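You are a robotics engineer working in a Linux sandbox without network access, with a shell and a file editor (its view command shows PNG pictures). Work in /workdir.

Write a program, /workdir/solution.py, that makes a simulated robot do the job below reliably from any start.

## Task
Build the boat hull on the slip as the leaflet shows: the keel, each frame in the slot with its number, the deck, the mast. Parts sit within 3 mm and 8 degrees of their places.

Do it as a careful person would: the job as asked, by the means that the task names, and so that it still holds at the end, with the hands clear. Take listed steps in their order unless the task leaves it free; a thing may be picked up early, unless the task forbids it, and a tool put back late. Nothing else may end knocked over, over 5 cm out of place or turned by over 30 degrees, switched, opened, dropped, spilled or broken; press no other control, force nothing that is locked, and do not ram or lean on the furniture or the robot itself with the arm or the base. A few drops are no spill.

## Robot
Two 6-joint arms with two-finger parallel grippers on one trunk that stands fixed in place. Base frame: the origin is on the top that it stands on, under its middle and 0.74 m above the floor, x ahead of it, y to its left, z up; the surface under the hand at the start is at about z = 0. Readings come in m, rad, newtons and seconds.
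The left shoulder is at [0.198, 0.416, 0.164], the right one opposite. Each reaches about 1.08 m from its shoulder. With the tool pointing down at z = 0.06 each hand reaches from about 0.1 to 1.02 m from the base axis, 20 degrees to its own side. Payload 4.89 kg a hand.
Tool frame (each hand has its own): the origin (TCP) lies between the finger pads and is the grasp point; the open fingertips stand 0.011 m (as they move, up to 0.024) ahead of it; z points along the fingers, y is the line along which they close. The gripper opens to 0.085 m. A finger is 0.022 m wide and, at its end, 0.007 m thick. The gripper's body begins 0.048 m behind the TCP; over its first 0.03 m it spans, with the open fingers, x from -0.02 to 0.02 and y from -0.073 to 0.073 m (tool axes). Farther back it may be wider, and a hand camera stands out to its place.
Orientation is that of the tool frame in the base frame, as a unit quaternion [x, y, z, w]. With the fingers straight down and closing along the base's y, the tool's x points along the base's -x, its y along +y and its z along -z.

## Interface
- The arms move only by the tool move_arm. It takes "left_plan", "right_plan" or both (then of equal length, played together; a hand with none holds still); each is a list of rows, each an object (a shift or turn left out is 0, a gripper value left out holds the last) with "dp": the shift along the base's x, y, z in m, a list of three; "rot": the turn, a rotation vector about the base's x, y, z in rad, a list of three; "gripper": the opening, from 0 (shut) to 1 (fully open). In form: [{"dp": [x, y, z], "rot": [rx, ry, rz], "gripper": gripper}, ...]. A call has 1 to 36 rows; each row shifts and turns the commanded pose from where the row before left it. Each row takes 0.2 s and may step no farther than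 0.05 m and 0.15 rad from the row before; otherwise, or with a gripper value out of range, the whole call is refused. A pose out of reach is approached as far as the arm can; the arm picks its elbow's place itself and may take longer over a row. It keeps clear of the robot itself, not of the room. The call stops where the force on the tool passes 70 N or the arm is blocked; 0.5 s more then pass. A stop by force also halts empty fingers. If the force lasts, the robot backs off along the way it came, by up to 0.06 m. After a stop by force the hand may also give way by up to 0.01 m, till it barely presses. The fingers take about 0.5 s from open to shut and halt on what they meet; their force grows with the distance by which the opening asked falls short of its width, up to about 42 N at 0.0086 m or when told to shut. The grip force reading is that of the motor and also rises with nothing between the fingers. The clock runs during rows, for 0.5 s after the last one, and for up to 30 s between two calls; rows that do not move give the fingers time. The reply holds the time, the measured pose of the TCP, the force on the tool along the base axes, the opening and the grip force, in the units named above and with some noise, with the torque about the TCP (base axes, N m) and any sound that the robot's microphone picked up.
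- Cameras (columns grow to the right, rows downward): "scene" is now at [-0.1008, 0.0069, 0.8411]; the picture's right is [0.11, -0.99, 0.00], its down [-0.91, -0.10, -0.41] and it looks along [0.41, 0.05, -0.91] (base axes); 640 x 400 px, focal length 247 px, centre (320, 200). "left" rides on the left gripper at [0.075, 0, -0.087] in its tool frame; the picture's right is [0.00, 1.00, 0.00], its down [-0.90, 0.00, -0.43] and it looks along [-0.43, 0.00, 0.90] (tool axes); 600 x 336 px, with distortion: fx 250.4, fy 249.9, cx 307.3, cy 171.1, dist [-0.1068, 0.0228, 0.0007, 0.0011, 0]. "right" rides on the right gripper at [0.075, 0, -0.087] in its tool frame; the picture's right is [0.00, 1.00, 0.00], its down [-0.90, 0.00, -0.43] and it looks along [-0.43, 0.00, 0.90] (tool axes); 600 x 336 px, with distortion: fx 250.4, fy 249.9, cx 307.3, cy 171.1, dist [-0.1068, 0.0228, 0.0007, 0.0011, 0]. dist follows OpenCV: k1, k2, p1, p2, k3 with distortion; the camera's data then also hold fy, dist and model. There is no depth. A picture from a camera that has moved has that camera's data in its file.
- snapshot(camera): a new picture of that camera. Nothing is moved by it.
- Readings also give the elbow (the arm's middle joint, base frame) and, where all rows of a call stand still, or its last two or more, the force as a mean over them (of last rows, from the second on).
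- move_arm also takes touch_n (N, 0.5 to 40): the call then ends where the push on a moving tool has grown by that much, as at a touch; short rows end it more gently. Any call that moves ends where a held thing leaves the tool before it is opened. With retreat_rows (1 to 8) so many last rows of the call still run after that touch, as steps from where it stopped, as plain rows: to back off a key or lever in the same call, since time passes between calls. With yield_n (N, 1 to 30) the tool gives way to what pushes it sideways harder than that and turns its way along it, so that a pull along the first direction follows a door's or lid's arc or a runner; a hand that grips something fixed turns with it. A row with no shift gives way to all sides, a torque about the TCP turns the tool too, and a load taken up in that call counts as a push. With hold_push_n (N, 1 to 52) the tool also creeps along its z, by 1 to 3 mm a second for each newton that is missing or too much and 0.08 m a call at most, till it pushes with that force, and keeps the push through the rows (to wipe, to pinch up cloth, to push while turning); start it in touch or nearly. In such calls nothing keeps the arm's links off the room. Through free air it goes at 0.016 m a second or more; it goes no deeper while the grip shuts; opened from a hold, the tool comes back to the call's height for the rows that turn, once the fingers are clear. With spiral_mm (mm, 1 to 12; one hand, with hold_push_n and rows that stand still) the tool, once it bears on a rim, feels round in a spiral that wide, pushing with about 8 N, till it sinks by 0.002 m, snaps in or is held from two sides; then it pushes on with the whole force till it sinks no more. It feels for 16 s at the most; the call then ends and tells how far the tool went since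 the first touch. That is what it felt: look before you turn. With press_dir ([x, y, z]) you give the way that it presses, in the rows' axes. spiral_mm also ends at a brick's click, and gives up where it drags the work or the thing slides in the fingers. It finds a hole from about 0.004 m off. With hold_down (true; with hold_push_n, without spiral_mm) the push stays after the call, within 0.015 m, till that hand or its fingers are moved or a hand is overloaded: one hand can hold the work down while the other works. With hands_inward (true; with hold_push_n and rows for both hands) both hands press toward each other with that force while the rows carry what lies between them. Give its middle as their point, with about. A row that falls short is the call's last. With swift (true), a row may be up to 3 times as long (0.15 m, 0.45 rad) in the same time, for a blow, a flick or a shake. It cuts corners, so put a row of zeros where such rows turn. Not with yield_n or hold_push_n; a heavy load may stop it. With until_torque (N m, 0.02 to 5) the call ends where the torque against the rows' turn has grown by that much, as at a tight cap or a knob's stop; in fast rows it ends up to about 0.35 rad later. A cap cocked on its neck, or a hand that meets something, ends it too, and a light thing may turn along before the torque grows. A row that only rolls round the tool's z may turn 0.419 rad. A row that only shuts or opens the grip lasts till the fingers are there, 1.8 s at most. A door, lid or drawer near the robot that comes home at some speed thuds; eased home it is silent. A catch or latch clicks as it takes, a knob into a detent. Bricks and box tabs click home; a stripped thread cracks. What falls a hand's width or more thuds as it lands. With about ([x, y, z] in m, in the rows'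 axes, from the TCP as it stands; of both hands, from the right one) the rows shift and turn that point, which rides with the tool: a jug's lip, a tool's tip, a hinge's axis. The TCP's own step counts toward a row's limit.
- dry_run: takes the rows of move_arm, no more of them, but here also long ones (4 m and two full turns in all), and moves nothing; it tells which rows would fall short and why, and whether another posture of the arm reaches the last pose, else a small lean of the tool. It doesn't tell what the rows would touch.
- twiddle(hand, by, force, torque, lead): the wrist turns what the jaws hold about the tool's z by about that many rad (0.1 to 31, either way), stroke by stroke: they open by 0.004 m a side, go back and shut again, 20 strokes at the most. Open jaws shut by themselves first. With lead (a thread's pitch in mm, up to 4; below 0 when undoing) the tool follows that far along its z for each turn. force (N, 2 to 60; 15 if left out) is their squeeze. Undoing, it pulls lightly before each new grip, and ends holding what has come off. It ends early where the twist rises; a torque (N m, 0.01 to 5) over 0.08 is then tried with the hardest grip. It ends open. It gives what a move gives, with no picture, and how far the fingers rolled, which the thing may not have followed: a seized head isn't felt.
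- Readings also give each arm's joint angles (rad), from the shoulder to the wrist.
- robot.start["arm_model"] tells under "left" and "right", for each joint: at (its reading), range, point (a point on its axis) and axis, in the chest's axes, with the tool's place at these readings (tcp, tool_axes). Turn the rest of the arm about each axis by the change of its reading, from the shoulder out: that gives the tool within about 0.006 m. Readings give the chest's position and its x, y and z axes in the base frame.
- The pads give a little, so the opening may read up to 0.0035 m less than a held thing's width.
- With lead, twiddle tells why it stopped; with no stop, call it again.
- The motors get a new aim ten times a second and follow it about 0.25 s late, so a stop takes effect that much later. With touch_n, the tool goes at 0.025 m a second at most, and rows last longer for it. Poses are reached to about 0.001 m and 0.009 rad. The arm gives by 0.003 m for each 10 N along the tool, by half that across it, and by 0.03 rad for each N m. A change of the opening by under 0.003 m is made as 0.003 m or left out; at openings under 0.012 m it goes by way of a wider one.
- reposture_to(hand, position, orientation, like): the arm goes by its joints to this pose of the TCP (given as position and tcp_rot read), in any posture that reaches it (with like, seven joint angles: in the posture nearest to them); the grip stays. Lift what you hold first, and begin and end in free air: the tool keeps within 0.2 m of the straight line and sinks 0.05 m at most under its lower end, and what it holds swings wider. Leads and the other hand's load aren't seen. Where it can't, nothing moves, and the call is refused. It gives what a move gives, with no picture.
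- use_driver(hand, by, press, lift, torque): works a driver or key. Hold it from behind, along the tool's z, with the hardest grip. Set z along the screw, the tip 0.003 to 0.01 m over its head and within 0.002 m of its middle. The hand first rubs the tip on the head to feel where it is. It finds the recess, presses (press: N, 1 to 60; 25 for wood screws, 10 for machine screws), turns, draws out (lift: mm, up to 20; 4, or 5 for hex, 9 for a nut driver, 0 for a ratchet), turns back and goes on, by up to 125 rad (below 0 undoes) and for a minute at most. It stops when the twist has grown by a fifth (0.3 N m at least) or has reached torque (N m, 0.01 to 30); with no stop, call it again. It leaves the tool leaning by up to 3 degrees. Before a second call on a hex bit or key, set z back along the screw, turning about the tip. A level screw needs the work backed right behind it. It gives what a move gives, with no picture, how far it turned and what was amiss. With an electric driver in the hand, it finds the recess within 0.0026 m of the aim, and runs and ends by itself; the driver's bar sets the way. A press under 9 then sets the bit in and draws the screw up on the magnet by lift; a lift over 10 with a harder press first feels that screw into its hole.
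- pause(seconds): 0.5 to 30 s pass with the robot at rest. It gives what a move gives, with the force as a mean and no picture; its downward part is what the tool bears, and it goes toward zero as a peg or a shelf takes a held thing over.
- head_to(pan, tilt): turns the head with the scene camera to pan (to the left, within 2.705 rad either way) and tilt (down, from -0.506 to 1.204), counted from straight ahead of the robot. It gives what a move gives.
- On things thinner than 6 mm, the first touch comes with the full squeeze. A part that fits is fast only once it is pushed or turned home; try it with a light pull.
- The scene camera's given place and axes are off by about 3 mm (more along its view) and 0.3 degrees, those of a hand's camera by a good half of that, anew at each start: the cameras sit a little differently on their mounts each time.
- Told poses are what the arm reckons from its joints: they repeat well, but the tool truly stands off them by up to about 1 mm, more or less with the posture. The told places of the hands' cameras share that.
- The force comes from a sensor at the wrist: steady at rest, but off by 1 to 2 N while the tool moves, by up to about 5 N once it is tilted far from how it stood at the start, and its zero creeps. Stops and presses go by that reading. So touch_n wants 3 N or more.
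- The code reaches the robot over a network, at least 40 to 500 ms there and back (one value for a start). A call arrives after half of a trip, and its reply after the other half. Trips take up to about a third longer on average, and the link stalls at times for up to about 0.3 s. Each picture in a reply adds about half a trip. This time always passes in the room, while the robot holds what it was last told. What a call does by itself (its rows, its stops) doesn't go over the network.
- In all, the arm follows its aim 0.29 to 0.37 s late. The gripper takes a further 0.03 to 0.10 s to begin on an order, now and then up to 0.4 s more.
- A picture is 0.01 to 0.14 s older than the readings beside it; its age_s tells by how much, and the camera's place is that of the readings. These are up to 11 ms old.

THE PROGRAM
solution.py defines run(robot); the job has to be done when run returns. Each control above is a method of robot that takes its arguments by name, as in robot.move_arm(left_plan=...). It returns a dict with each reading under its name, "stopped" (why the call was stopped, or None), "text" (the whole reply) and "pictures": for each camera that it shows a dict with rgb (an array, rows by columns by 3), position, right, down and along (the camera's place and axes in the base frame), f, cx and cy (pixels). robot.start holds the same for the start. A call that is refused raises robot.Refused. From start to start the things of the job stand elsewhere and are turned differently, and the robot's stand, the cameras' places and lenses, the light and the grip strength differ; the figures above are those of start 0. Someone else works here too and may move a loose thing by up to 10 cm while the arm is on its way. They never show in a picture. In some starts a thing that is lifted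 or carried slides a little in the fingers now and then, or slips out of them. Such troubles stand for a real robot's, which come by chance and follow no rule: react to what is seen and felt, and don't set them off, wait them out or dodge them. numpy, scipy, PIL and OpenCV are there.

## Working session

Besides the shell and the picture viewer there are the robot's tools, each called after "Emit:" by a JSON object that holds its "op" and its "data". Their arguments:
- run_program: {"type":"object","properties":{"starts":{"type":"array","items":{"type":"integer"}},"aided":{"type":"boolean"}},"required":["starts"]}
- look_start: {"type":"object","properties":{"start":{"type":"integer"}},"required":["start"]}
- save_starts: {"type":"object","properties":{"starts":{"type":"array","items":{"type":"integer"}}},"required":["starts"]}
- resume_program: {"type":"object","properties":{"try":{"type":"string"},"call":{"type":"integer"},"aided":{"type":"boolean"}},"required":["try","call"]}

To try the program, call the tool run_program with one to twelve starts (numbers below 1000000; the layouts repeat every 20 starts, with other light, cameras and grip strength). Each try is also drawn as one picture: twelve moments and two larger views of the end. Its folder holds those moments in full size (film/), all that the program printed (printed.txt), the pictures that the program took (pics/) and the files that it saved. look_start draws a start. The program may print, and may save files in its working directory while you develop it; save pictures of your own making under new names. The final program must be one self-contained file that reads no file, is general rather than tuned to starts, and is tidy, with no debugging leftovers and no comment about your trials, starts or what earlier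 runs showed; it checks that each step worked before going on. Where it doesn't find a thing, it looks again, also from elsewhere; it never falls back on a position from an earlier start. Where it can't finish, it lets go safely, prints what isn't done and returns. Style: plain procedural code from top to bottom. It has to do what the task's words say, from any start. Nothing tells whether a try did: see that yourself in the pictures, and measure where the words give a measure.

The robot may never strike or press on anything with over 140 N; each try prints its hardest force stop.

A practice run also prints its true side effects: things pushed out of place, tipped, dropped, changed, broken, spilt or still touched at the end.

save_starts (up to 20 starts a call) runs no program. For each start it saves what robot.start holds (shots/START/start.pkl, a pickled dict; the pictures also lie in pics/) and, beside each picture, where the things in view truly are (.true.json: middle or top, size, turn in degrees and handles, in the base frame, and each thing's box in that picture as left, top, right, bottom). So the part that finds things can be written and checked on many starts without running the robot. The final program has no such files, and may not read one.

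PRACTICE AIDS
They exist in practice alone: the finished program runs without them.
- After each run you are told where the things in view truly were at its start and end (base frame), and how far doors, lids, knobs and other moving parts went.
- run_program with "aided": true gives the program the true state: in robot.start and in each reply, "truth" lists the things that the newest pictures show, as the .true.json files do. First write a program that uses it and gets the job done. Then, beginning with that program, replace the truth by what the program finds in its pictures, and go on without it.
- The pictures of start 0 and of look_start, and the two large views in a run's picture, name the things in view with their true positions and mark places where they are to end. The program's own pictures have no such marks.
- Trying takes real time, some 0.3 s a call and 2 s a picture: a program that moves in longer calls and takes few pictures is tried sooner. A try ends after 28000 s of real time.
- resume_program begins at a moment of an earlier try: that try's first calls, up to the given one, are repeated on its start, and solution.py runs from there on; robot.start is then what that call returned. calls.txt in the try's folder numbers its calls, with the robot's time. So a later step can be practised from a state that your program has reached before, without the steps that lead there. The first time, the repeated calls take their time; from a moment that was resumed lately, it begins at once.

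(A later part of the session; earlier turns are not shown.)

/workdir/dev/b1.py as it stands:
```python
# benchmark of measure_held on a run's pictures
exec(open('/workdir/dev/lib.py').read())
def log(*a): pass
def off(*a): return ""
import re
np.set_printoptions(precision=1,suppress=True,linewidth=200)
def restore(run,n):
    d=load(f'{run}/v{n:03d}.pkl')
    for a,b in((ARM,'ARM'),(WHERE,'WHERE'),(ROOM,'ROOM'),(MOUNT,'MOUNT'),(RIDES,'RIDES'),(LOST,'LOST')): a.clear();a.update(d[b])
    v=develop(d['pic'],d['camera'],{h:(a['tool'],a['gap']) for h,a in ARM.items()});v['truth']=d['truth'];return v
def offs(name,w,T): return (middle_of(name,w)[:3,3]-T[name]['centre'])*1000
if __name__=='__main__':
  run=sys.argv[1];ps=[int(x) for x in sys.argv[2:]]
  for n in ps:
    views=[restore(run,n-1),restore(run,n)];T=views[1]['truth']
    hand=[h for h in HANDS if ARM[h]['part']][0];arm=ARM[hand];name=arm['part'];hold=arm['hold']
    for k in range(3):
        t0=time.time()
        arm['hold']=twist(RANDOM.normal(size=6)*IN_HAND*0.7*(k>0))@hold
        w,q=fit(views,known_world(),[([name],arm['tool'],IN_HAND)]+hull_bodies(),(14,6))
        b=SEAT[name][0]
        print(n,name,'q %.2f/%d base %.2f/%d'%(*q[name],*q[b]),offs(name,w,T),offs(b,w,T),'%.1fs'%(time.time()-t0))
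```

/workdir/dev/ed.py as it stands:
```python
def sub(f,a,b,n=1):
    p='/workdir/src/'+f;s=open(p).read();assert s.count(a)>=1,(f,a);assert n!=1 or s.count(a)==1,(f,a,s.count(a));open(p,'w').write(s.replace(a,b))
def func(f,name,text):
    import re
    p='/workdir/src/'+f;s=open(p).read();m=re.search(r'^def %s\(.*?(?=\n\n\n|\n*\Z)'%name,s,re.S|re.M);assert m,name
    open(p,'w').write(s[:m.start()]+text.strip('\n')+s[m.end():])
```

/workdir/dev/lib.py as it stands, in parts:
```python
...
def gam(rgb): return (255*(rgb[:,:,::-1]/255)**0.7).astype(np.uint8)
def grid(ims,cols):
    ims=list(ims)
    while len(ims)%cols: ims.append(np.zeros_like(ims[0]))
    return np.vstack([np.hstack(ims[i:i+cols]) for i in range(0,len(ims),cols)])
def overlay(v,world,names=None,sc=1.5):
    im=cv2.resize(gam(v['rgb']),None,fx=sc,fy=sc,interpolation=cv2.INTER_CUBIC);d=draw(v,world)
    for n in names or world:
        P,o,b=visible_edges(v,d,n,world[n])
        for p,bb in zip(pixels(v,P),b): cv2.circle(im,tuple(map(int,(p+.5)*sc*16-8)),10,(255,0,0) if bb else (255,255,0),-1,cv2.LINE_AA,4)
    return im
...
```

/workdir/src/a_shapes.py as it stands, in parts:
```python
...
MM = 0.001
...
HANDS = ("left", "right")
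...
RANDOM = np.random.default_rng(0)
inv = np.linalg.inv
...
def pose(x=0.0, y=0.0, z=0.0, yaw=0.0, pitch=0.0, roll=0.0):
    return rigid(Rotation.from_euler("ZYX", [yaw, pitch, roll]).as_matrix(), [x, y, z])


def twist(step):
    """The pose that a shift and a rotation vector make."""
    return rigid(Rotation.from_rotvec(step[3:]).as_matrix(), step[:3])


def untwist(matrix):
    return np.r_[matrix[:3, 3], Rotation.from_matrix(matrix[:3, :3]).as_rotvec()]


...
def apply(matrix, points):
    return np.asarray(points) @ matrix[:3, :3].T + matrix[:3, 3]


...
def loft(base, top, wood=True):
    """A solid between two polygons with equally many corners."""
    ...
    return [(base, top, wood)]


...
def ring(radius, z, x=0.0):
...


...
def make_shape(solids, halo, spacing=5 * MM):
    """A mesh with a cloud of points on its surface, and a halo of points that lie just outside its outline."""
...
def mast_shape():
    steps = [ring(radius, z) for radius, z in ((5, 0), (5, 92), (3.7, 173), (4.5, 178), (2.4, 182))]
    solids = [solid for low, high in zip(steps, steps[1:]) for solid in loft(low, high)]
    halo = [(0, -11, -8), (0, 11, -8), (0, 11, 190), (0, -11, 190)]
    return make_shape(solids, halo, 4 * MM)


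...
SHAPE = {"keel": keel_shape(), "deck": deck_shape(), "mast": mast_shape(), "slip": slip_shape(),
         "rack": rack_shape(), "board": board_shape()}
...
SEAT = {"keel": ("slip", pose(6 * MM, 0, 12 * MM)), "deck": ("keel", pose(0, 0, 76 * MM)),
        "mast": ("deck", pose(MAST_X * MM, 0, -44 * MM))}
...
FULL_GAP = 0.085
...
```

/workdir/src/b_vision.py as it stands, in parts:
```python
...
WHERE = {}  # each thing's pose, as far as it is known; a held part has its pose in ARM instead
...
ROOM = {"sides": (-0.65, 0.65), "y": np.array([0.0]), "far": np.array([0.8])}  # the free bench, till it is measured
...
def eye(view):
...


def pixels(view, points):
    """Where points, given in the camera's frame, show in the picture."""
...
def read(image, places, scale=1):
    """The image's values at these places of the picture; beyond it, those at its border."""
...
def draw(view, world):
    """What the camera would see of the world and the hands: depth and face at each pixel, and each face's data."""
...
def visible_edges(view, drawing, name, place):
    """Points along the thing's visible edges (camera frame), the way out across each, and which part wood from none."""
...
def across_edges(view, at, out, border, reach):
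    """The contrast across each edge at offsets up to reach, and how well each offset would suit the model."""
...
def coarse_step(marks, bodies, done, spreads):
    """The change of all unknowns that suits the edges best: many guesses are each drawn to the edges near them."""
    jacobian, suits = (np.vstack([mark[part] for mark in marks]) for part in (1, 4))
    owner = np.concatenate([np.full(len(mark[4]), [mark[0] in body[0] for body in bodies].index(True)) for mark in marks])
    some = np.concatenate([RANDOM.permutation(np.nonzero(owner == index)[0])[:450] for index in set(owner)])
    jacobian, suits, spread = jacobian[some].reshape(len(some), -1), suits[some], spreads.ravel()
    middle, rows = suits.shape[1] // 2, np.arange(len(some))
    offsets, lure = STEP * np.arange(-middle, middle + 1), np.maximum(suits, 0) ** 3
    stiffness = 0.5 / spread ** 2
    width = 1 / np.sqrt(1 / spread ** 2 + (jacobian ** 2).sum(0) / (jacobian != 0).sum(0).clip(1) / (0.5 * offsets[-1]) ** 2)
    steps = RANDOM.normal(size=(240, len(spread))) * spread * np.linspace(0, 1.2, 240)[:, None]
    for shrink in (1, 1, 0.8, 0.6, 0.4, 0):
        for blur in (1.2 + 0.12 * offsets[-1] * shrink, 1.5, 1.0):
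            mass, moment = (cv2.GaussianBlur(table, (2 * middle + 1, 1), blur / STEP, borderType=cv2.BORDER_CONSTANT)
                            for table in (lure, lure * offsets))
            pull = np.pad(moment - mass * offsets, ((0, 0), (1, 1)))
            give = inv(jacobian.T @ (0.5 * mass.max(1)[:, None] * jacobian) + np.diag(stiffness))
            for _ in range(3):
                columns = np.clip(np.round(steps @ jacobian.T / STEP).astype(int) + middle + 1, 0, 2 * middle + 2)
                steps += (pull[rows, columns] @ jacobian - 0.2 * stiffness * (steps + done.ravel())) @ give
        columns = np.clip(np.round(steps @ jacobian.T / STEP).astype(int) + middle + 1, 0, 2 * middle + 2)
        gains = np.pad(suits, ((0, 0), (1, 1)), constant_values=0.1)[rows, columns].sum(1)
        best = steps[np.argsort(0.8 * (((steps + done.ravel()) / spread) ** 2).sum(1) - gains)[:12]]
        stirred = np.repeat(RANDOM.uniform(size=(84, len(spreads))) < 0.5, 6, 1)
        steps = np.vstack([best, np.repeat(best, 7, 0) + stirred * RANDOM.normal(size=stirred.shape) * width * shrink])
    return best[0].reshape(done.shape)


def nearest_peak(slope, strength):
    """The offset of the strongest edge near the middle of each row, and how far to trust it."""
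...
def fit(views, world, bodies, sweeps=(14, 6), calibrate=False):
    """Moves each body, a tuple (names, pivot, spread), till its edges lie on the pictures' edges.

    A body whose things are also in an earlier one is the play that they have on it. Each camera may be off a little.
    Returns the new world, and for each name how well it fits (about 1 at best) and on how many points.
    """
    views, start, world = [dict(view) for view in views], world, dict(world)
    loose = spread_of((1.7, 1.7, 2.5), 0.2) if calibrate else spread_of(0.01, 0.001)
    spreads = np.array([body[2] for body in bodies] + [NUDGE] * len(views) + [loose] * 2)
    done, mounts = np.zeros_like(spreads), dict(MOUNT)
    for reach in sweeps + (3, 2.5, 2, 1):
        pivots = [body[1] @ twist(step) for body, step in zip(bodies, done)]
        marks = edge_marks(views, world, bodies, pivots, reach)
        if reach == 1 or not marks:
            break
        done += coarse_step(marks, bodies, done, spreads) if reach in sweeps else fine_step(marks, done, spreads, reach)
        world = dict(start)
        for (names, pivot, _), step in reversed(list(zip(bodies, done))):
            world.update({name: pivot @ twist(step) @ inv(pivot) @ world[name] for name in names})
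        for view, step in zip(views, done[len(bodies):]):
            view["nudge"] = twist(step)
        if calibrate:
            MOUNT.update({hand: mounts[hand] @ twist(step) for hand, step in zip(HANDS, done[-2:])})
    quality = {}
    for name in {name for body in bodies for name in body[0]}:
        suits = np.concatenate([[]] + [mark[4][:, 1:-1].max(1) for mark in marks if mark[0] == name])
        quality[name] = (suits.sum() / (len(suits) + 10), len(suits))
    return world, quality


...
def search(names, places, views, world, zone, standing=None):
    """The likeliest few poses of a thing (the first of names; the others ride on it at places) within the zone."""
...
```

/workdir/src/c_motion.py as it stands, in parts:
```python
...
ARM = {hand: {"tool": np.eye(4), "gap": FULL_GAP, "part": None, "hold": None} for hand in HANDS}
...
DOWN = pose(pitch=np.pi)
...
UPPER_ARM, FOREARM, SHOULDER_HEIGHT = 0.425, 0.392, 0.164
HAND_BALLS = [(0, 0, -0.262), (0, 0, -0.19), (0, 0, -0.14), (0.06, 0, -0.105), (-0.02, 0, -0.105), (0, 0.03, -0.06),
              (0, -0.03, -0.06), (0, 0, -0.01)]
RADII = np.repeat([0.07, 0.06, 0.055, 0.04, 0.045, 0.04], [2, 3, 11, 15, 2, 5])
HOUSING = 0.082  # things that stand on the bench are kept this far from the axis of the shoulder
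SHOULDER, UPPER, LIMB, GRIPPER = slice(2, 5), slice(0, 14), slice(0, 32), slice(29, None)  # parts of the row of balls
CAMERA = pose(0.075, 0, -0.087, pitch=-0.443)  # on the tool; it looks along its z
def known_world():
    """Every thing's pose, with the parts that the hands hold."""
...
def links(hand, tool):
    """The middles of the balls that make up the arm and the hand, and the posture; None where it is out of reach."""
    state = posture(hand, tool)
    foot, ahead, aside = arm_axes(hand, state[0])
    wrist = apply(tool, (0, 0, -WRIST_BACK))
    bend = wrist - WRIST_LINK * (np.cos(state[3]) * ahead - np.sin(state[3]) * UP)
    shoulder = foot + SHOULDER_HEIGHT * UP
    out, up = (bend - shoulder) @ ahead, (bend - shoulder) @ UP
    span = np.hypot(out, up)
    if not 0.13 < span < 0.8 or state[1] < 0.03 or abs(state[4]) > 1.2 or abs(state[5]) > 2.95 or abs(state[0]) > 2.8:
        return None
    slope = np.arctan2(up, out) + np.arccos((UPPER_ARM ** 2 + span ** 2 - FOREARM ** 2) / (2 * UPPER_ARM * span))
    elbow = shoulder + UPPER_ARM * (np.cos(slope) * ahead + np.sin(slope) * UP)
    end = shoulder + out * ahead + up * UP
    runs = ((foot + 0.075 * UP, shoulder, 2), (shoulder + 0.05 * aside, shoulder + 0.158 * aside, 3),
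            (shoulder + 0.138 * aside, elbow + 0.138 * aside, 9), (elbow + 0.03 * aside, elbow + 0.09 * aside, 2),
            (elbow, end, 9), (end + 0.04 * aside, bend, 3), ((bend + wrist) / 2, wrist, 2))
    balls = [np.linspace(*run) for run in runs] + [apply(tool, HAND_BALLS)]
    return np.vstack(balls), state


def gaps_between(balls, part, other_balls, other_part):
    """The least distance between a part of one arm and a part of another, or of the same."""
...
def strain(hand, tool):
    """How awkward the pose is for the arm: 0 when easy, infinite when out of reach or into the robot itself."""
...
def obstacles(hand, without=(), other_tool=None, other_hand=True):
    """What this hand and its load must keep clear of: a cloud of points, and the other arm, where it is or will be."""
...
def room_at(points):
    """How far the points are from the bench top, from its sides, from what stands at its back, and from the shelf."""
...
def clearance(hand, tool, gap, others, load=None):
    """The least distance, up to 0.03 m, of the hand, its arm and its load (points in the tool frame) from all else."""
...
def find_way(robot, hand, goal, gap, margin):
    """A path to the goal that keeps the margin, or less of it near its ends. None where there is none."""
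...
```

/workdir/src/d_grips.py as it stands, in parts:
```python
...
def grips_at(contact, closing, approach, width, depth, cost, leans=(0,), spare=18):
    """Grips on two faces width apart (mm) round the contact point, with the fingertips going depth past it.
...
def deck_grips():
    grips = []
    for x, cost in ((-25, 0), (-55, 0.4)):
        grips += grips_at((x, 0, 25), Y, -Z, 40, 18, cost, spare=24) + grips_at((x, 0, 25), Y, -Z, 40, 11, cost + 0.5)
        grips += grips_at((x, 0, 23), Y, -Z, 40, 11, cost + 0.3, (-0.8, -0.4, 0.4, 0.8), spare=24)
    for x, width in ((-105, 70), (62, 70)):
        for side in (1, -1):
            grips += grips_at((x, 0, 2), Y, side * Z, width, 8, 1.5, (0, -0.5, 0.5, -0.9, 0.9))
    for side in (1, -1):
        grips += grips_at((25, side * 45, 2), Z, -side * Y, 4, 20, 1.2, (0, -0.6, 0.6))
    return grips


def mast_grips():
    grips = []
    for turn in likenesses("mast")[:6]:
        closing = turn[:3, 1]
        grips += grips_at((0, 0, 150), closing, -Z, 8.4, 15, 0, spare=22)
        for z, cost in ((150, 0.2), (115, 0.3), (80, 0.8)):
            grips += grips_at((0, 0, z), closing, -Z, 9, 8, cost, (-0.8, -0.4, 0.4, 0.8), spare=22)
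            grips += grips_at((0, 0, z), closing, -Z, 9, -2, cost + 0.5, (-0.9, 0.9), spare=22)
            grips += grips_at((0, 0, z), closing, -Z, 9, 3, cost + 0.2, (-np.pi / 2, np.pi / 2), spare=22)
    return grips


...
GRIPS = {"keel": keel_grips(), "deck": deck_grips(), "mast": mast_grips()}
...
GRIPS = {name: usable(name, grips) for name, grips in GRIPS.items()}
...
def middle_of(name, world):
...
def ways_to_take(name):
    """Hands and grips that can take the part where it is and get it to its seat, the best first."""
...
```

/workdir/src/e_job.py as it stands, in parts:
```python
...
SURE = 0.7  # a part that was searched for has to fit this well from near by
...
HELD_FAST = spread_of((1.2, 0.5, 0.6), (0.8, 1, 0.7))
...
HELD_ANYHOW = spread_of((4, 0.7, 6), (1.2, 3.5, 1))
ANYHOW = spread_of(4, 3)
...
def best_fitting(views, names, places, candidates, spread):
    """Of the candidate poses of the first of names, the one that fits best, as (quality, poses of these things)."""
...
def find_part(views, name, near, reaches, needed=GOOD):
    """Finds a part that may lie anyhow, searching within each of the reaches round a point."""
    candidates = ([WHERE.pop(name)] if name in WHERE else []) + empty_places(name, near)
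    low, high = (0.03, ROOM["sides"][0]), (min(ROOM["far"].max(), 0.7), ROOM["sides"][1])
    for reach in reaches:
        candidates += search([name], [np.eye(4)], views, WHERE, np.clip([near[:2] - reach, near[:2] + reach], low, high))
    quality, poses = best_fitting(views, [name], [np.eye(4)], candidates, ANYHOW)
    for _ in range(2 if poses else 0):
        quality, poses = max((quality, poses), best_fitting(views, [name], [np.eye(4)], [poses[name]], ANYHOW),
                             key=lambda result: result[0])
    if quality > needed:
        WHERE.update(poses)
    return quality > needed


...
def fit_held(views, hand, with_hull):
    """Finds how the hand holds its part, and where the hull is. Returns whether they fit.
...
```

```bash
cd /workdir && cat > dev/v2.py <<'EOF'
# run:pic[:overlay name] ... -> /tmp/a.png
__name__='x';exec(open('/workdir/dev/b1.py').read())
ims=[]
for a in sys.argv[1:]:
    p=a.split(':');v=restore('/workdir/runs/'+p[0],int(p[1]));w=known_world()
    ims.append(overlay(v,w,[n for n in p[2:] if n in w],1) if p[2:] and p[2] in w else gam(v['rgb']))
cv2.imwrite('/tmp/a.png',grid(ims,2))
EOF
python3 dev/v2.py 016_start12:151 016_start12:152:deck 016_start13:162 016_start13:163 016_start13:201:mast 016_start11:124
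```

```text
(no output)
```

View /tmp/a.png

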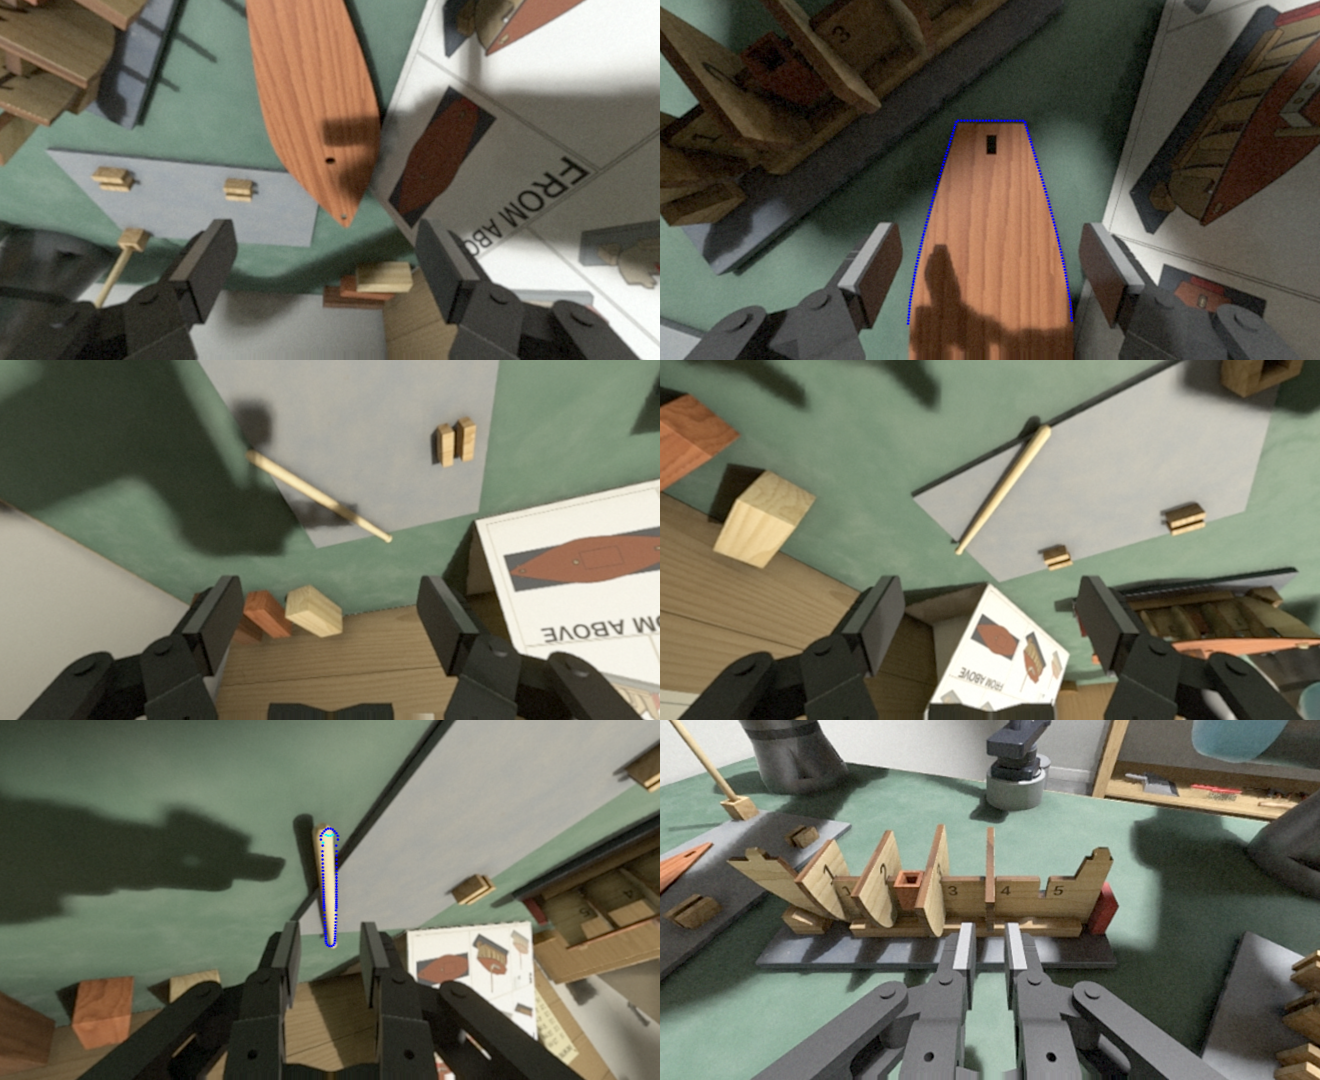

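```bash
cd /workdir && grep -n "" runs/016_start11/calls.txt | sed -n 468,474p | cut -c1-200; cat > /tmp/v.py <<'EOF'
__name__='x';exec(open('/workdir/dev/b1.py').read())
def log(*a): print(*a)
class R:
    Refused=Exception
    def dry_run(s,**k): return {"text":"ok"}
restore('runs/016_start11',124)
hand='right'
goal=pose(0.4,-0.36,0.33,pitch=0.3)@DOWN
path=find_way(R(),hand,goal,FULL_GAP,0.015);others=obstacles(hand)
np.set_printoptions(precision=3)
for t in path[::2]:
    b,s=links(hand,t)
    print(t[:3,3],'wrist',b[31],'clr %.3f'%clearance(hand,t,FULL_GAP,others),'room %.3f'%((room_at(b)-RADII)[2:].min()),'arm %.3f'%gaps_between(b,slice(None),others['arm'],slice(None)),'self %.3f'%gaps_between(b,GRIPPER,b,UPPER))
print(ROOM['far'][::4])
ims=[]
for run,n,c in(('016_start13',163,(1000-660,490-360)),('016_start13',201,(328,170))):
    v=restore('runs/'+run,n);ims.append(cv2.resize(gam(v['rgb'])[c[1]-75:c[1]+75,c[0]-75:c[0]+75],None,fx=4,fy=4,interpolation=cv2.INTER_CUBIC))
cv2.imwrite('/tmp/a.png',grid(ims,2))
EOF
python3 /tmp/v.py
```

```text
468:468 786.3 s snapshot
469:469 786.5 s snapshot
470:470 788.7 s dry_run
471:471 792.7 s move_arm
472:472 792.9 s dry_run
473:473 798.0 s move_arm
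474:474 798.1 s dry_run
[0.384 0.096 0.101] wrist [0.55  0.157 0.169] clr 0.000 room 0.010 arm 0.114 self 0.236
[0.4   0.054 0.119] wrist [0.564 0.106 0.199] clr 0.010 room 0.020 arm 0.132 self 0.250
[0.412 0.013 0.136] wrist [0.573 0.056 0.228] clr 0.020 room 0.030 arm 0.155 self 0.262
[ 0.422 -0.027  0.154] wrist [0.578 0.007 0.257] clr 0.025 room 0.035 arm 0.181 self 0.272
[ 0.43  -0.066  0.171] wrist [ 0.579 -0.04   0.286] clr 0.025 room 0.035 arm 0.209 self 0.279
[ 0.434 -0.104  0.189] wrist [ 0.577 -0.086  0.314] clr 0.030 room 0.040 arm 0.238 self 0.281
[ 0.437 -0.141  0.207] wrist [ 0.571 -0.129  0.341] clr 0.030 room 0.047 arm 0.267 self 0.280
[ 0.437 -0.176  0.224] wrist [ 0.562 -0.171  0.368] clr 0.030 room 0.057 arm 0.297 self 0.279
[ 0.436 -0.211  0.242] wrist [ 0.55  -0.209  0.394] clr 0.030 room 0.070 arm 0.326 self 0.275
[ 0.432 -0.243  0.26 ] wrist [ 0.535 -0.245  0.419] clr 0.030 room 0.078 arm 0.355 self 0.271
[ 0.427 -0.275  0.277] wrist [ 0.518 -0.279  0.444] clr 0.030 room 0.076 arm 0.352 self 0.268
[ 0.42  -0.305  0.295] wrist [ 0.499 -0.309  0.467] clr 0.030 room 0.077 arm 0.348 self 0.264
[ 0.411 -0.333  0.312] wrist [ 0.478 -0.336  0.49 ] clr 0.030 room 0.080 arm 0.345 self 0.261
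[ 0.4  -0.36  0.33] wrist [ 0.456 -0.36   0.512] clr 0.030 room 0.086 arm 0.343 self 0.259
[0.57 0.56 0.6  0.59 0.61 0.61 0.65 0.73 0.73 0.73 0.73 0.72 0.53 0.53 0.53 0.53 0.53 0.53 0.54 0.54 0.54 0.54 0.54 0.54 0.73 0.73 0.73 0.73 0.65 0.65 0.63 0.61 0.62]
```

View /tmp/a.png

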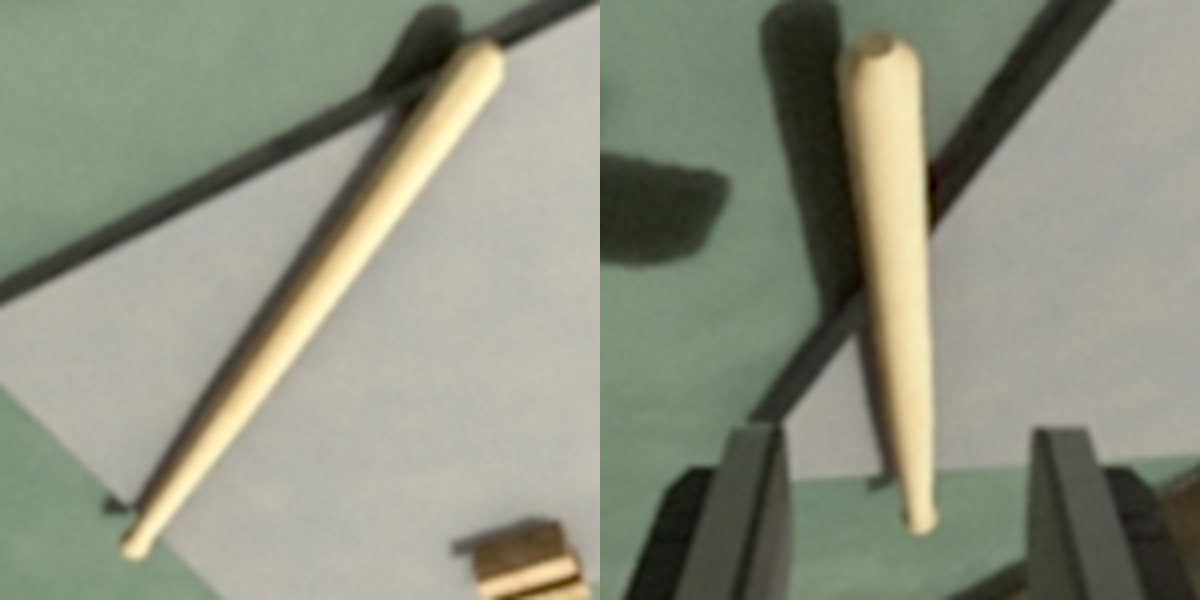

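```bash
cd /workdir && cat > /tmp/v.py <<'EOF'
__name__='x';exec(open('/workdir/dev/b1.py').read())
def setm(prof):
    steps=[ring(r,z) for r,z in prof]
    SHAPE['mast']=make_shape([s for a,b in zip(steps,steps[1:]) for s in loft(a,b)],[(0,-11,-8),(0,11,-8),(0,11,190),(0,-11,190)],4*MM)
setm(((2.4,0),(5,6),(5,92),(3.0,173),(3.8,178),(2.4,182)))
R=[]
for run,a in(('016_start13',162),('016_start13',171),('016_start13',180),('016_start13',189),('016_start13',198),('016_start11',174)):
    views=[restore('runs/'+run,n) for n in range(a,a+3)]
    W=restore('runs/'+run,a+3) and dict(WHERE)
    if 'mast' not in W: continue
    res=[]
    for flip in(0,1):
        w=dict(W);w['mast']=W['mast']@(pose(z=0.182,roll=np.pi) if flip else np.eye(4))
        for k in range(2): w,q=fit(views,w,[(['mast'],middle_of('mast',w),ANYHOW)],(7,))
        res.append((q['mast'],w))
    print(run,a,[np.round(r[0],3).tolist() for r in res])
    w=max(res,key=lambda r:r[0][0])[1]
    for v in views:
        P,o,b=visible_edges(v,draw(v,w),'mast',w['mast'])
        sl,st,_=across_edges(v,pixels(v,P),o,b,3);d,tr=nearest_peak(sl,st)
        L=apply(inv(w['mast'])@eye(v),P)
        R+=[(l[2]*1000,np.hypot(*l[:2])*1000+dd*p[2]/v['f']*1000) for l,dd,p,t in zip(L,d,P,tr) if t>0.6]
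R=np.array(R)
for z in list(range(0,12,3))+list(range(12,160,12))+list(range(160,182,3)):
    m=(R[:,0]>=z)&(R[:,0]<z+(3 if z<12 or z>=160 else 12));print(z,m.sum(),'%.2f'%np.mean(np.clip(R[m,1],*np.percentile(R[m,1],[15,85]))) if m.sum() else '',end=' | ')
v=restore('runs/016_start11',123);im=gam(v['rgb']).copy()
b,_=links('right',ARM['right']['tool']);P=apply(inv(eye(v)),b)
for p,r in zip(P,RADII):
    if p[2]>0.05: cv2.circle(im,tuple(pixels(v,p).astype(int)),int(r/p[2]*v['f']),(0,255,255),1)
cv2.imwrite('/tmp/a.png',im);print(np.round(b[20:]*1000))
EOF
python3 /tmp/v.py
```

```text
016_start13 162 [[0.072, 277.0], [0.065, 285.0]]
016_start13 171 [[0.048, 242.0], [0.04, 255.0]]
016_start13 180 [[0.045, 305.0], [0.049, 311.0]]
016_start13 189 [[0.049, 289.0], [0.058, 295.0]]
016_start13 198 [[0.932, 305.0], [0.595, 306.0]]
016_start11 174 [[1.168, 323.0], [1.079, 325.0]]
0 9 2.94 | 3 9 4.72 | 6 11 4.99 | 9 10 5.34 | 12 40 5.19 | 24 40 5.33 | 36 46 5.22 | 48 43 5.23 | 60 42 5.26 | 72 43 5.44 | 84 43 5.27 | 96 43 5.09 | 108 38 4.66 | 120 39 4.54 | 132 39 4.33 | 144 38 4.15 | 156 40 3.73 | 160 14 3.75 | 163 9 3.89 | 166 11 3.54 | 169 14 3.57 | 172 6 3.60 | 175 7 3.21 | 178 10 3.61 | 181 0  | [[500. -72. 326.]
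 [537. -43. 315.]
 [575. -13. 304.]
 [612.  16. 292.]
 [650.  46. 281.]
 [625.  77. 281.]
 [596. 114. 281.]
 [567. 151. 281.]
 [581. 163. 234.]
 [596. 174. 188.]
 [613. 181. 195.]
 [550. 157. 169.]
 [507. 141. 151.]
 [456. 123. 195.]
 [483. 132. 120.]
 [426. 143. 122.]
 [447.  87. 123.]
 [393.  99. 105.]]
```

View /tmp/a.png

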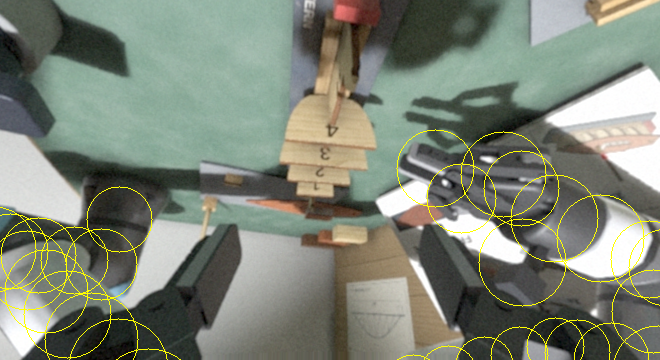

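```bash
cd /workdir && cat > /tmp/e.py <<'EOF'
exec(open('/workdir/dev/ed.py').read())
sub('a_shapes.py','((5, 0), (5, 92), (3.7, 173), (4.5, 178), (2.4, 182))','((2.4, 0), (5, 5), (5, 92), (3.5, 173), (4.1, 178), (2.4, 182))')
sub('c_motion.py','HAND_BALLS = [(0, 0, -0.262)','HAND_BALLS = [(0, 0, -0.267)')
sub('c_motion.py','RADII = np.repeat([0.07, 0.06, 0.055, 0.04, 0.045, 0.04], [2, 3, 11, 15, 2, 5])','RADII = np.repeat([0.07, 0.06, 0.055, 0.04, 0.047, 0.04, 0.047, 0.045, 0.04], [2, 3, 11, 9, 2, 5, 1, 2, 5])')
sub('c_motion.py','slice(0, 32), slice(29, None)','slice(0, 34), slice(31, None)')
sub('c_motion.py','''            (elbow, end, 9), (end + 0.04 * aside, bend, 3), ((bend + wrist) / 2, wrist, 2))''','''            (elbow, end, 9), (end - 0.022 * aside, bend + 0.22 * (bend - wrist), 2), (end + 0.04 * aside, bend, 3),
            ((bend + wrist) / 2, wrist, 2))''')
sub('d_grips.py','''    for x, width in ((-105, 70), (62, 70)):
        for side in (1, -1):
            grips += grips_at((x, 0, 2), Y, side * Z, width, 8, 1.5, (0, -0.5, 0.5, -0.9, 0.9))''','''    for x, side in itertools.product((-105, 62), (1, -1)):
        grips += grips_at((x, 0, 2), Y, side * Z, 77.5, 8, 1.5 + abs(x + 15) / 100, (0, -0.5, 0.5, -0.9, 0.9))''')
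sub('d_grips.py','''            grips += grips_at((0, 0, z), closing, -Z, 9, -2, cost + 0.5, (-0.9, 0.9), spare=22)
            grips += grips_at((0, 0, z), closing, -Z, 9, 3, cost + 0.2, (-np.pi / 2, np.pi / 2), spare=22)''','''            for depth, extra in ((3, 0.2), (1, 0.6)):
                grips += grips_at((0, 0, z), closing, -Z, 9, depth - 5, cost + extra + 0.3, (-0.9, 0.9), spare=22)
                grips += grips_at((0, 0, z), closing, -Z, 9, depth, cost + extra, (-np.pi / 2, np.pi / 2), spare=22)''')
sub('e_job.py','''        quality, poses = max((quality, poses), best_fitting(views, [name], [np.eye(4)], [poses[name]], ANYHOW),
                             key=lambda result: result[0])
''','''        upended = middle_of(name, poses) @ pose(roll=np.pi) @ pose(*-SHAPE[name]["middle"])
        again = best_fitting(views, [name], [np.eye(4)], [poses[name], upended], ANYHOW)
        quality, poses = again if again[0] > quality else (quality, poses)
''')
EOF
python3 /tmp/e.py; cat > /tmp/v.py <<'EOF'
__name__='x';exec(open('/workdir/dev/b1.py').read())
for run,a in(('016_start13',162),('016_start13',171),('016_start13',180),('016_start13',189),('016_start13',198),('016_start11',174)):
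    views=[restore('runs/'+run,n) for n in range(a,a+3)];T=views[-1]['truth']
    t0=time.time();ok=find_part(views,'mast',middle_of('mast',WHERE)[:3,3],(0.18,),SURE)
    t1=time.time();o=ways_to_take('mast')
    print(run,a,ok,offs('mast',WHERE,T),WHERE['mast'][:3,2]*100,len(o),'%.0f %.0f'%(t1-t0,time.time()-t1))
EOF
python3 /tmp/v.py
```

```text
016_start13 162 True [-0.4 -1.  -1.5] [85.4 52.1  0.4] 16 4 11
016_start13 171 True [ 0.4  0.2 -1.6] [85.6 51.7  0.4] 12 4 11
016_start13 180 True [-0.5 -1.1 -0.6] [85.8 51.4  0.5] 0 4 1
016_start13 189 True [ 0.3 -0.5 -1.4] [85.9 51.3  0.3] 0 4 1
016_start13 198 True [-1.8 -0.1  2.1] [-86.9 -49.4   1.2] 10 4 1
016_start11 174 True [-0.7  0.6  0.4] [76.6 64.  -6.1] 8 4 1
```

```bash
cd /workdir && cat > /tmp/v.py <<'EOF'
__name__='x';exec(open('/workdir/dev/b1.py').read())
def log(*a): print(*a)
def off(n,w,rel=0): return str(offs(n,w,T))+str(w[n][:3,2]*100)
a=198
views=[restore('runs/016_start13',n) for n in range(a,a+3)];T=views[-1]['truth']
ok=find_part(views,'mast',middle_of('mast',WHERE)[:3,3],(0.18,),SURE)
ims=[overlay(v,WHERE,['mast'],1.5)[100:400,300:700] for v in views];cv2.imwrite('/tmp/a.png',grid(ims,3))
def log(*a): pass
a=180
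views=[restore('runs/016_start13',n) for n in range(a,a+3)];T=views[-1]['truth']
ok=find_part(views,'mast',middle_of('mast',WHERE)[:3,3],(0.18,),SURE)
others=obstacles('left',('mast',),other_hand=False)
for g in GRIPS['mast']:
    tool=WHERE['mast']@g['tool']
    if tool[2,2]<-0.9 and abs(tool[2,1])<0.3:
        print(round(g['cost'],2),tool[:3,3]*1000,tool[:3,1]*100,round(strain('right',tool),2),[round(clearance('right',tool,x,others)*1000,1) for x in(g['width'],g['gap'])])
EOF
python3 /tmp/v.py
```

```text
   candidate mast [ 0.5 -0.4  0. ] [0.29, 0.0] [-3.2  4.5 -0.9][84.6 53.2  4.5] True
   candidate mast [ 0.5 -0.4  0. ] [0.33, 0.0] [ 0.8 -6.1  1.2][86.5 50.1  0.8] True
   candidate mast [ 0.5 -0.4  0. ] [1.01, 132.01] [0.  0.7 0.1][-87.1 -48.8   5.2] True
   candidate mast [ 0.4 -0.4  0. ] [0.82, 68.14] [-9.8 -6.5  2.4][-87.5 -48.    6.7] True
   candidate mast [ 0.5 -0.4  0. ] [0.38, 0.25] [12.7  1.7  1.4][85.9 51.1  2.1] True
   candidate mast [ 0.4 -0.4  0. ] [0.12, 0.0] [-14.5   1.7  -1.7][86.9 49.5 -2.3] True
   candidate mast [ 0.5 -0.4  0. ] [0.98, 119.39] [ 5.6  3.9 -0. ][-87.2 -48.7   5.6] True
   candidate mast [ 0.5 -0.4  0. ] [1.01, 134.1] [-2.4 -0.6  0.6][-87.1 -48.9   5.1] True
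   candidate mast [ 0.5 -0.4  0. ] [0.37, 0.07] [ 2.4 -4.2  2.1][86.6 49.9 -3.8] True
   candidate mast [ 0.5 -0.4  0. ] [1.01, 134.63] [-3.7 -1.1  2.4][-86.9 -49.4   1.2] True
   candidate mast [ 0.5 -0.4  0. ] [0.5, 6.63] [-1.  -4.2  3.1][84.7 53.2  0.3] True
1.66 [ 504.4 -333.    32.7] [-50.6  84.3  18.1] 0 [np.float64(-0.7), np.float64(-1.7)]
1.66 [ 504.4 -333.    32.7] [ 50.6 -84.3 -18.1] 0 [np.float64(-0.7), np.float64(-1.7)]
1.76 [ 474.3 -351.    32.6] [-50.6  84.3  18.1] 0 [np.float64(-0.7), np.float64(-1.7)]
1.76 [ 474.3 -351.    32.6] [ 50.6 -84.3 -18.1] 0 [np.float64(-0.7), np.float64(-1.7)]
2.06 [ 504.5 -333.3   34.7] [-50.6  84.3  18.1] 0 [np.float64(1.2), np.float64(0.3)]
2.06 [ 504.5 -333.3   34.7] [ 50.6 -84.3 -18.1] 0 [np.float64(1.2), np.float64(0.3)]
2.16 [ 474.5 -351.3   34.6] [-50.6  84.3  18.1] 0 [np.float64(1.0), np.float64(0.1)]
2.16 [ 474.5 -351.3   34.6] [ 50.6 -84.3 -18.1] 0 [np.float64(1.0), np.float64(0.1)]
2.26 [ 444.3 -369.    32.5] [-50.6  84.3  18.1] 0 [np.float64(-0.8), np.float64(-1.6)]
2.26 [ 444.3 -369.    32.5] [ 50.6 -84.3 -18.1] 0 [np.float64(-0.8), np.float64(-1.6)]
2.66 [ 444.5 -369.3   34.5] [-50.6  84.3  18.1] 0 [np.float64(0.9), np.float64(-0.0)]
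2.66 [ 444.5 -369.3   34.5] [ 50.6 -84.3 -18.1] 0 [np.float64(0.9), np.float64(-0.0)]
```

View /tmp/a.png

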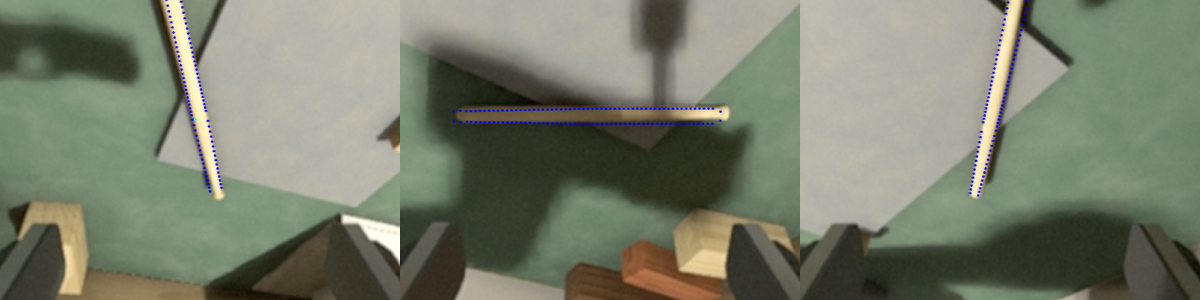

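```bash
cd /workdir && cat > /tmp/v.py <<'EOF'
__name__='x';exec(open('/workdir/dev/b1.py').read())
a=198
views=[restore('runs/016_start13',n) for n in range(a,a+3)];T=views[-1]['truth']
find_part(views,'mast',middle_of('mast',WHERE)[:3,3],(0.18,),SURE)
P=WHERE['mast']
if P[0,2]<0: P=P@pose(z=0.182,roll=np.pi)
_em=edge_marks
def edge_marks(vs,w,b,p,r):
    m=_em(vs,w,b,p,r);c=m[0][4].shape[1]//2
    print('   reach',r,offs('mast',w,T),[(len(x[4]),round(float(x[4][:,c].mean()),2)) for x in m],[untwist(v['nudge'])[:3]*1000 for v in vs]);return m
for k in range(2):
    w={**WHERE,'mast':P};w,q=fit(views,w,[(['mast'],middle_of('mast',w),ANYHOW)],(7,));print(q)
print(np.linalg.det(P[:3,:3]))
EOF
python3 /tmp/v.py
```

```text
   reach 7 [-3.7 -1.1  2.4] [(93, 0.98), (117, 0.9), (92, 1.04)] [array([0., 0., 0.]), array([0., 0., 0.]), array([0., 0., 0.])]
   reach 3 [-2.6  4.1 13.8] [(96, 1.06), (125, 1.05), (95, 1.06)] [array([2.4, 0.6, 1.9]), array([1.9, 3.9, 2.6]), array([-2.9,  1.5,  3.7])]
   reach 2.5 [ 2.2 -3.2 -0.3] [(93, 0.59), (114, 0.25), (95, 0.53)] [array([-0.2,  0. , -0.5]), array([-0.2, -0.7, -0.1]), array([ 0.2,  0.1, -0.4])]
   reach 2 [ 0.1 -3.1  1.5] [(97, 0.66), (117, 0.34), (88, 0.68)] [array([ 0.1, -0. , -0. ]), array([-0. ,  0.1, -0. ]), array([-0.2,  0. ,  0.1])]
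   reach 1 [-0.7 -4.   0.9] [(97, 0.63), (117, 0.41), (89, 0.58)] [array([-0., -0.,  0.]), array([-0. ,  0.2,  0. ]), array([-0.4, -0. ,  0. ])]
{'mast': (np.float64(0.6254126883912295), 303)}
   reach 7 [-3.7 -1.1  2.4] [(93, 0.98), (117, 0.9), (92, 1.04)] [array([0., 0., 0.]), array([0., 0., 0.]), array([0., 0., 0.])]
   reach 3 [ 2.6  8.2 19.1] [(91, 1.0), (128, 1.06), (98, 1.03)] [array([ 2.9, -1.6,  1.7]), array([0.3, 5.9, 2.4]), array([-2.8, -0.5,  2. ])]
   reach 2.5 [ 1.6 -4.9  1.6] [(95, 0.38), (114, 0.17), (93, 0.39)] [array([ 0.1,  0.2, -0.2]), array([ 0. , -0.6,  0.2]), array([-0. ,  0.5, -0.2])]
   reach 2 [ 1.3 -5.6  1.4] [(94, 0.37), (114, 0.14), (94, 0.38)] [array([-0.1,  0.2,  0. ]), array([-0.1, -0.6, -0.1]), array([-0. ,  0.3, -0. ])]
   reach 1 [ 0.6 -5.5  2.7] [(94, 0.36), (114, 0.14), (92, 0.36)] [array([ 0.1,  0. , -0. ]), array([-0.1, -0.2, -0. ]), array([-0.1,  0.1, -0. ])]
{'mast': (np.float64(0.3287330327164983), 300)}
0.9999999999999988
```

```bash
cd /workdir && cat dev/b4.py; cp src/b_vision.py /tmp/b_old.py
```

```text
# sequential benchmark of fit_held: runs..., optional part filter in env P, verbosity V
exec(open('/workdir/dev/b3.py').read());__name__='__main__'
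V=int(os.environ.get('V',0));P=os.environ.get('P','');L=[]
def log(*a): L.append(' '.join(map(str,a)))
def off(n,w,rel=0): return str(offs(n,w,T))
def one(c):
    global T
    run,h,name,pairs=c;hold=pairs[0][2];s=[]
    for n,*_ in pairs[:int(os.environ.get('K',5))]:
        views=[restore(run,n-1),restore(run,n)];T=views[1]['truth'];ARM[h]['hold']=hold;L.clear()
        b=SEAT[name][0];hull=ARM[OTHER[h]]['gap']>0.08
        ok=fit_held(views,h,hull);hold=ARM[h]['hold'];w=known_world()
        e=offs(name,w,T)-(offs(b,w,T) if hull else 0)
        m=[float(l.split('merit')[1].split()[0]) for l in L if 'merit' in l]
        s.append('%s%s%.1f/%.1f'%('' if ok else 'X','  sa3'[1+int(np.argmax(m))].strip(),np.linalg.norm(e[:2]),e[2]))
        if V and (V>1 or np.abs(e).max()>2.5): s.append('\n'+str(n)+'\n'.join(L)+'\n')
    return run[-10:]+' '+name+' '+' '.join(s)
import multiprocessing as mp
C=[c for run in sorted(sum([glob.glob('/workdir/runs/'+r+'*') for r in sys.argv[1:]],[])) for c in carries(run)[:10] if re.search(P,c[2]) and c[3]]
with mp.Pool(2) as p:
    for s in p.imap(one,C): print(s,flush=True)
```

```bash
cd /workdir && cat > dev/b5.py <<'EOF'
# aggregate benchmark of fit_held with perturbed priors: runs... ; env S = size of perturbation
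import os;os.environ['OMP_NUM_THREADS']=os.environ['OPENBLAS_NUM_THREADS']='1'
__name__='x';exec(open('/workdir/dev/b1.py').read());__name__='__main__'
cv2.setNumThreads(1)
if os.environ.get('X'): exec(open(os.environ['X']).read())
def one(c):
    global RANDOM
    run,n,k=c;RANDOM=np.random.default_rng(n+1000*k)
    views=[restore(run,n-1),restore(run,n)];T=views[1]['truth']
    h=[h for h in HANDS if ARM[h]['part']][0];name=ARM[h]['part'];b=SEAT[name][0]
    ARM[h]['hold']=twist(np.random.default_rng(n).normal(size=6)*HELD_ANYHOW*k*0.8)@ARM[h]['hold']
    ok=fit_held(views,h,True);w=known_world();e=offs(name,w,T)-offs(b,w,T)
    q=fit(views,w,[([name],ARM[h]['tool'],HELD_FAST)],())[1][name][0]
    return name.split()[0],k,ok,np.linalg.norm(e[:2]),e[2],q,run[-10:],n
C=[]
for run in sorted(sum([glob.glob('/workdir/runs/'+r+'*') for r in sys.argv[1:]],[])):
    C+=[(run,int(m[1]),k) for l in open(run+'/log.txt') if 'rel(' in l and (m:=re.search(r' p(\d+) +held',l)) for k in(0,1)]
import multiprocessing as mp
with mp.Pool(2) as p: R=p.map(one,C,1)
for nm in('keel','frame','deck','mast'):
  for k in(0,1):
    r=np.array([x[2:6] for x in R if x[0]==nm and x[1]==k],float)
    if len(r): print('%-5s pert %d n %3d fail %d xy %.2f (>2: %d) z %.2f+-%.2f (>3: %d) q %.3f'%(nm,k,len(r),(r[:,0]==0).sum(),r[:,1].mean(),(r[:,1]>2).sum(),r[:,2].mean(),r[:,2].std(),(abs(r[:,2])>3).sum(),r[:,3].mean()))
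if os.environ.get('V'): print([(x[6],x[7],x[0],x[1],round(x[3],1),round(x[4],1)) for x in R if x[3]>2 or abs(x[4])>3])
EOF
time python3 dev/b5.py 015
cat > /tmp/e.py <<'EOF'
exec(open('/workdir/dev/ed.py').read())
sub('b_vision.py','pivots = [body[1] @ twist(step) for body, step in zip(bodies, done)]','pivots = [body[1] @ pose(*step[:3]) for body, step in zip(bodies, done)]')
sub('b_vision.py','- 0.2 * stiffness * (steps + done.ravel())) @ give','- (1 - 0.8 * shrink) * stiffness * (steps + done.ravel())) @ give')
EOF
python3 /tmp/e.py; python3 dev/b5.py 015
```

```text
keel  pert 0 n  14 fail 0 xy 0.61 (>2: 0) z 0.36+-0.30 (>3: 0) q 0.977
keel  pert 1 n  14 fail 0 xy 0.77 (>2: 1) z -0.11+-0.77 (>3: 0) q 0.958
frame pert 0 n  72 fail 0 xy 0.61 (>2: 0) z 0.78+-0.45 (>3: 0) q 0.937
frame pert 1 n  72 fail 0 xy 0.75 (>2: 2) z 0.68+-0.85 (>3: 0) q 0.923
deck  pert 0 n  18 fail 0 xy 0.76 (>2: 0) z 0.68+-0.38 (>3: 0) q 0.909
deck  pert 1 n  18 fail 0 xy 1.13 (>2: 0) z -0.24+-1.16 (>3: 0) q 0.859
mast  pert 0 n  17 fail 0 xy 0.59 (>2: 0) z 0.21+-0.30 (>3: 0) q 0.799
mast  pert 1 n  17 fail 0 xy 0.62 (>2: 0) z 1.04+-4.83 (>3: 10) q 0.799
keel  pert 0 n  14 fail 0 xy 0.62 (>2: 0) z 0.36+-0.30 (>3: 0) q 0.977
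keel  pert 1 n  14 fail 0 xy 0.74 (>2: 1) z -0.26+-0.49 (>3: 0) q 0.961
frame pert 0 n  72 fail 0 xy 0.60 (>2: 0) z 0.77+-0.45 (>3: 0) q 0.937
frame pert 1 n  72 fail 0 xy 0.75 (>2: 2) z 0.64+-0.84 (>3: 0) q 0.922
deck  pert 0 n  18 fail 0 xy 0.76 (>2: 0) z 0.68+-0.37 (>3: 0) q 0.910
deck  pert 1 n  18 fail 0 xy 1.18 (>2: 0) z -0.26+-1.17 (>3: 0) q 0.867
mast  pert 0 n  17 fail 0 xy 0.58 (>2: 0) z 0.21+-0.30 (>3: 0) q 0.799
mast  pert 1 n  17 fail 0 xy 0.59 (>2: 0) z -0.05+-5.79 (>3: 11) q 0.797
real	3m10.867s
user	6m3.910s
sys	0m12.405s
```

```bash
cd /workdir && cat > /tmp/v.py <<'EOF'
__name__='x';exec(open('/workdir/dev/b1.py').read())
for run,a in(('016_start13',162),('016_start13',171),('016_start13',180),('016_start13',189),('016_start13',198),('016_start13',198),('016_start11',174)):
    views=[restore('runs/'+run,n) for n in range(a,a+3)];T=views[-1]['truth']
    t0=time.time();ok=find_part(views,'mast',middle_of('mast',WHERE)[:3,3],(0.18,),SURE)
    t1=time.time();o=ways_to_take('mast')
    print(run,a,ok,offs('mast',WHERE,T),WHERE['mast'][:3,2]*100,len(o),'%.0f %.0f'%(t1-t0,time.time()-t1))
EOF
python3 /tmp/v.py; grep -n "pivots = \|0.8 \* shrink" src/b_vision.py
```

```text
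016_start13 162 True [-0.5 -0.9 -1.2] [85.4 52.1  0.5] 0 4 1
016_start13 171 True [ 0.  0. -2.] [85.6 51.7  0.4] 0 4 0
016_start13 180 True [-0.7 -1.1 -0.5] [85.8 51.4  0.4] 12 3 9
016_start13 189 True [ 0.3 -0.5 -1.5] [85.9 51.3  0.4] 6 3 5
016_start13 198 True [-0.7  0.  -1.4] [86.  51.   0.1] 12 4 11
016_start13 198 True [ 0.1  0.2 -2. ] [86.  51.   0.1] 12 4 10
016_start11 174 True [-0.5  0.6  0.4] [76.6 64.  -6.1] 4 5 1
163:                steps += (pull[rows, columns] @ jacobian - (1 - 0.8 * shrink) * stiffness * (steps + done.ravel())) @ give
235:        pivots = [body[1] @ pose(*step[:3]) for body, step in zip(bodies, done)]
```

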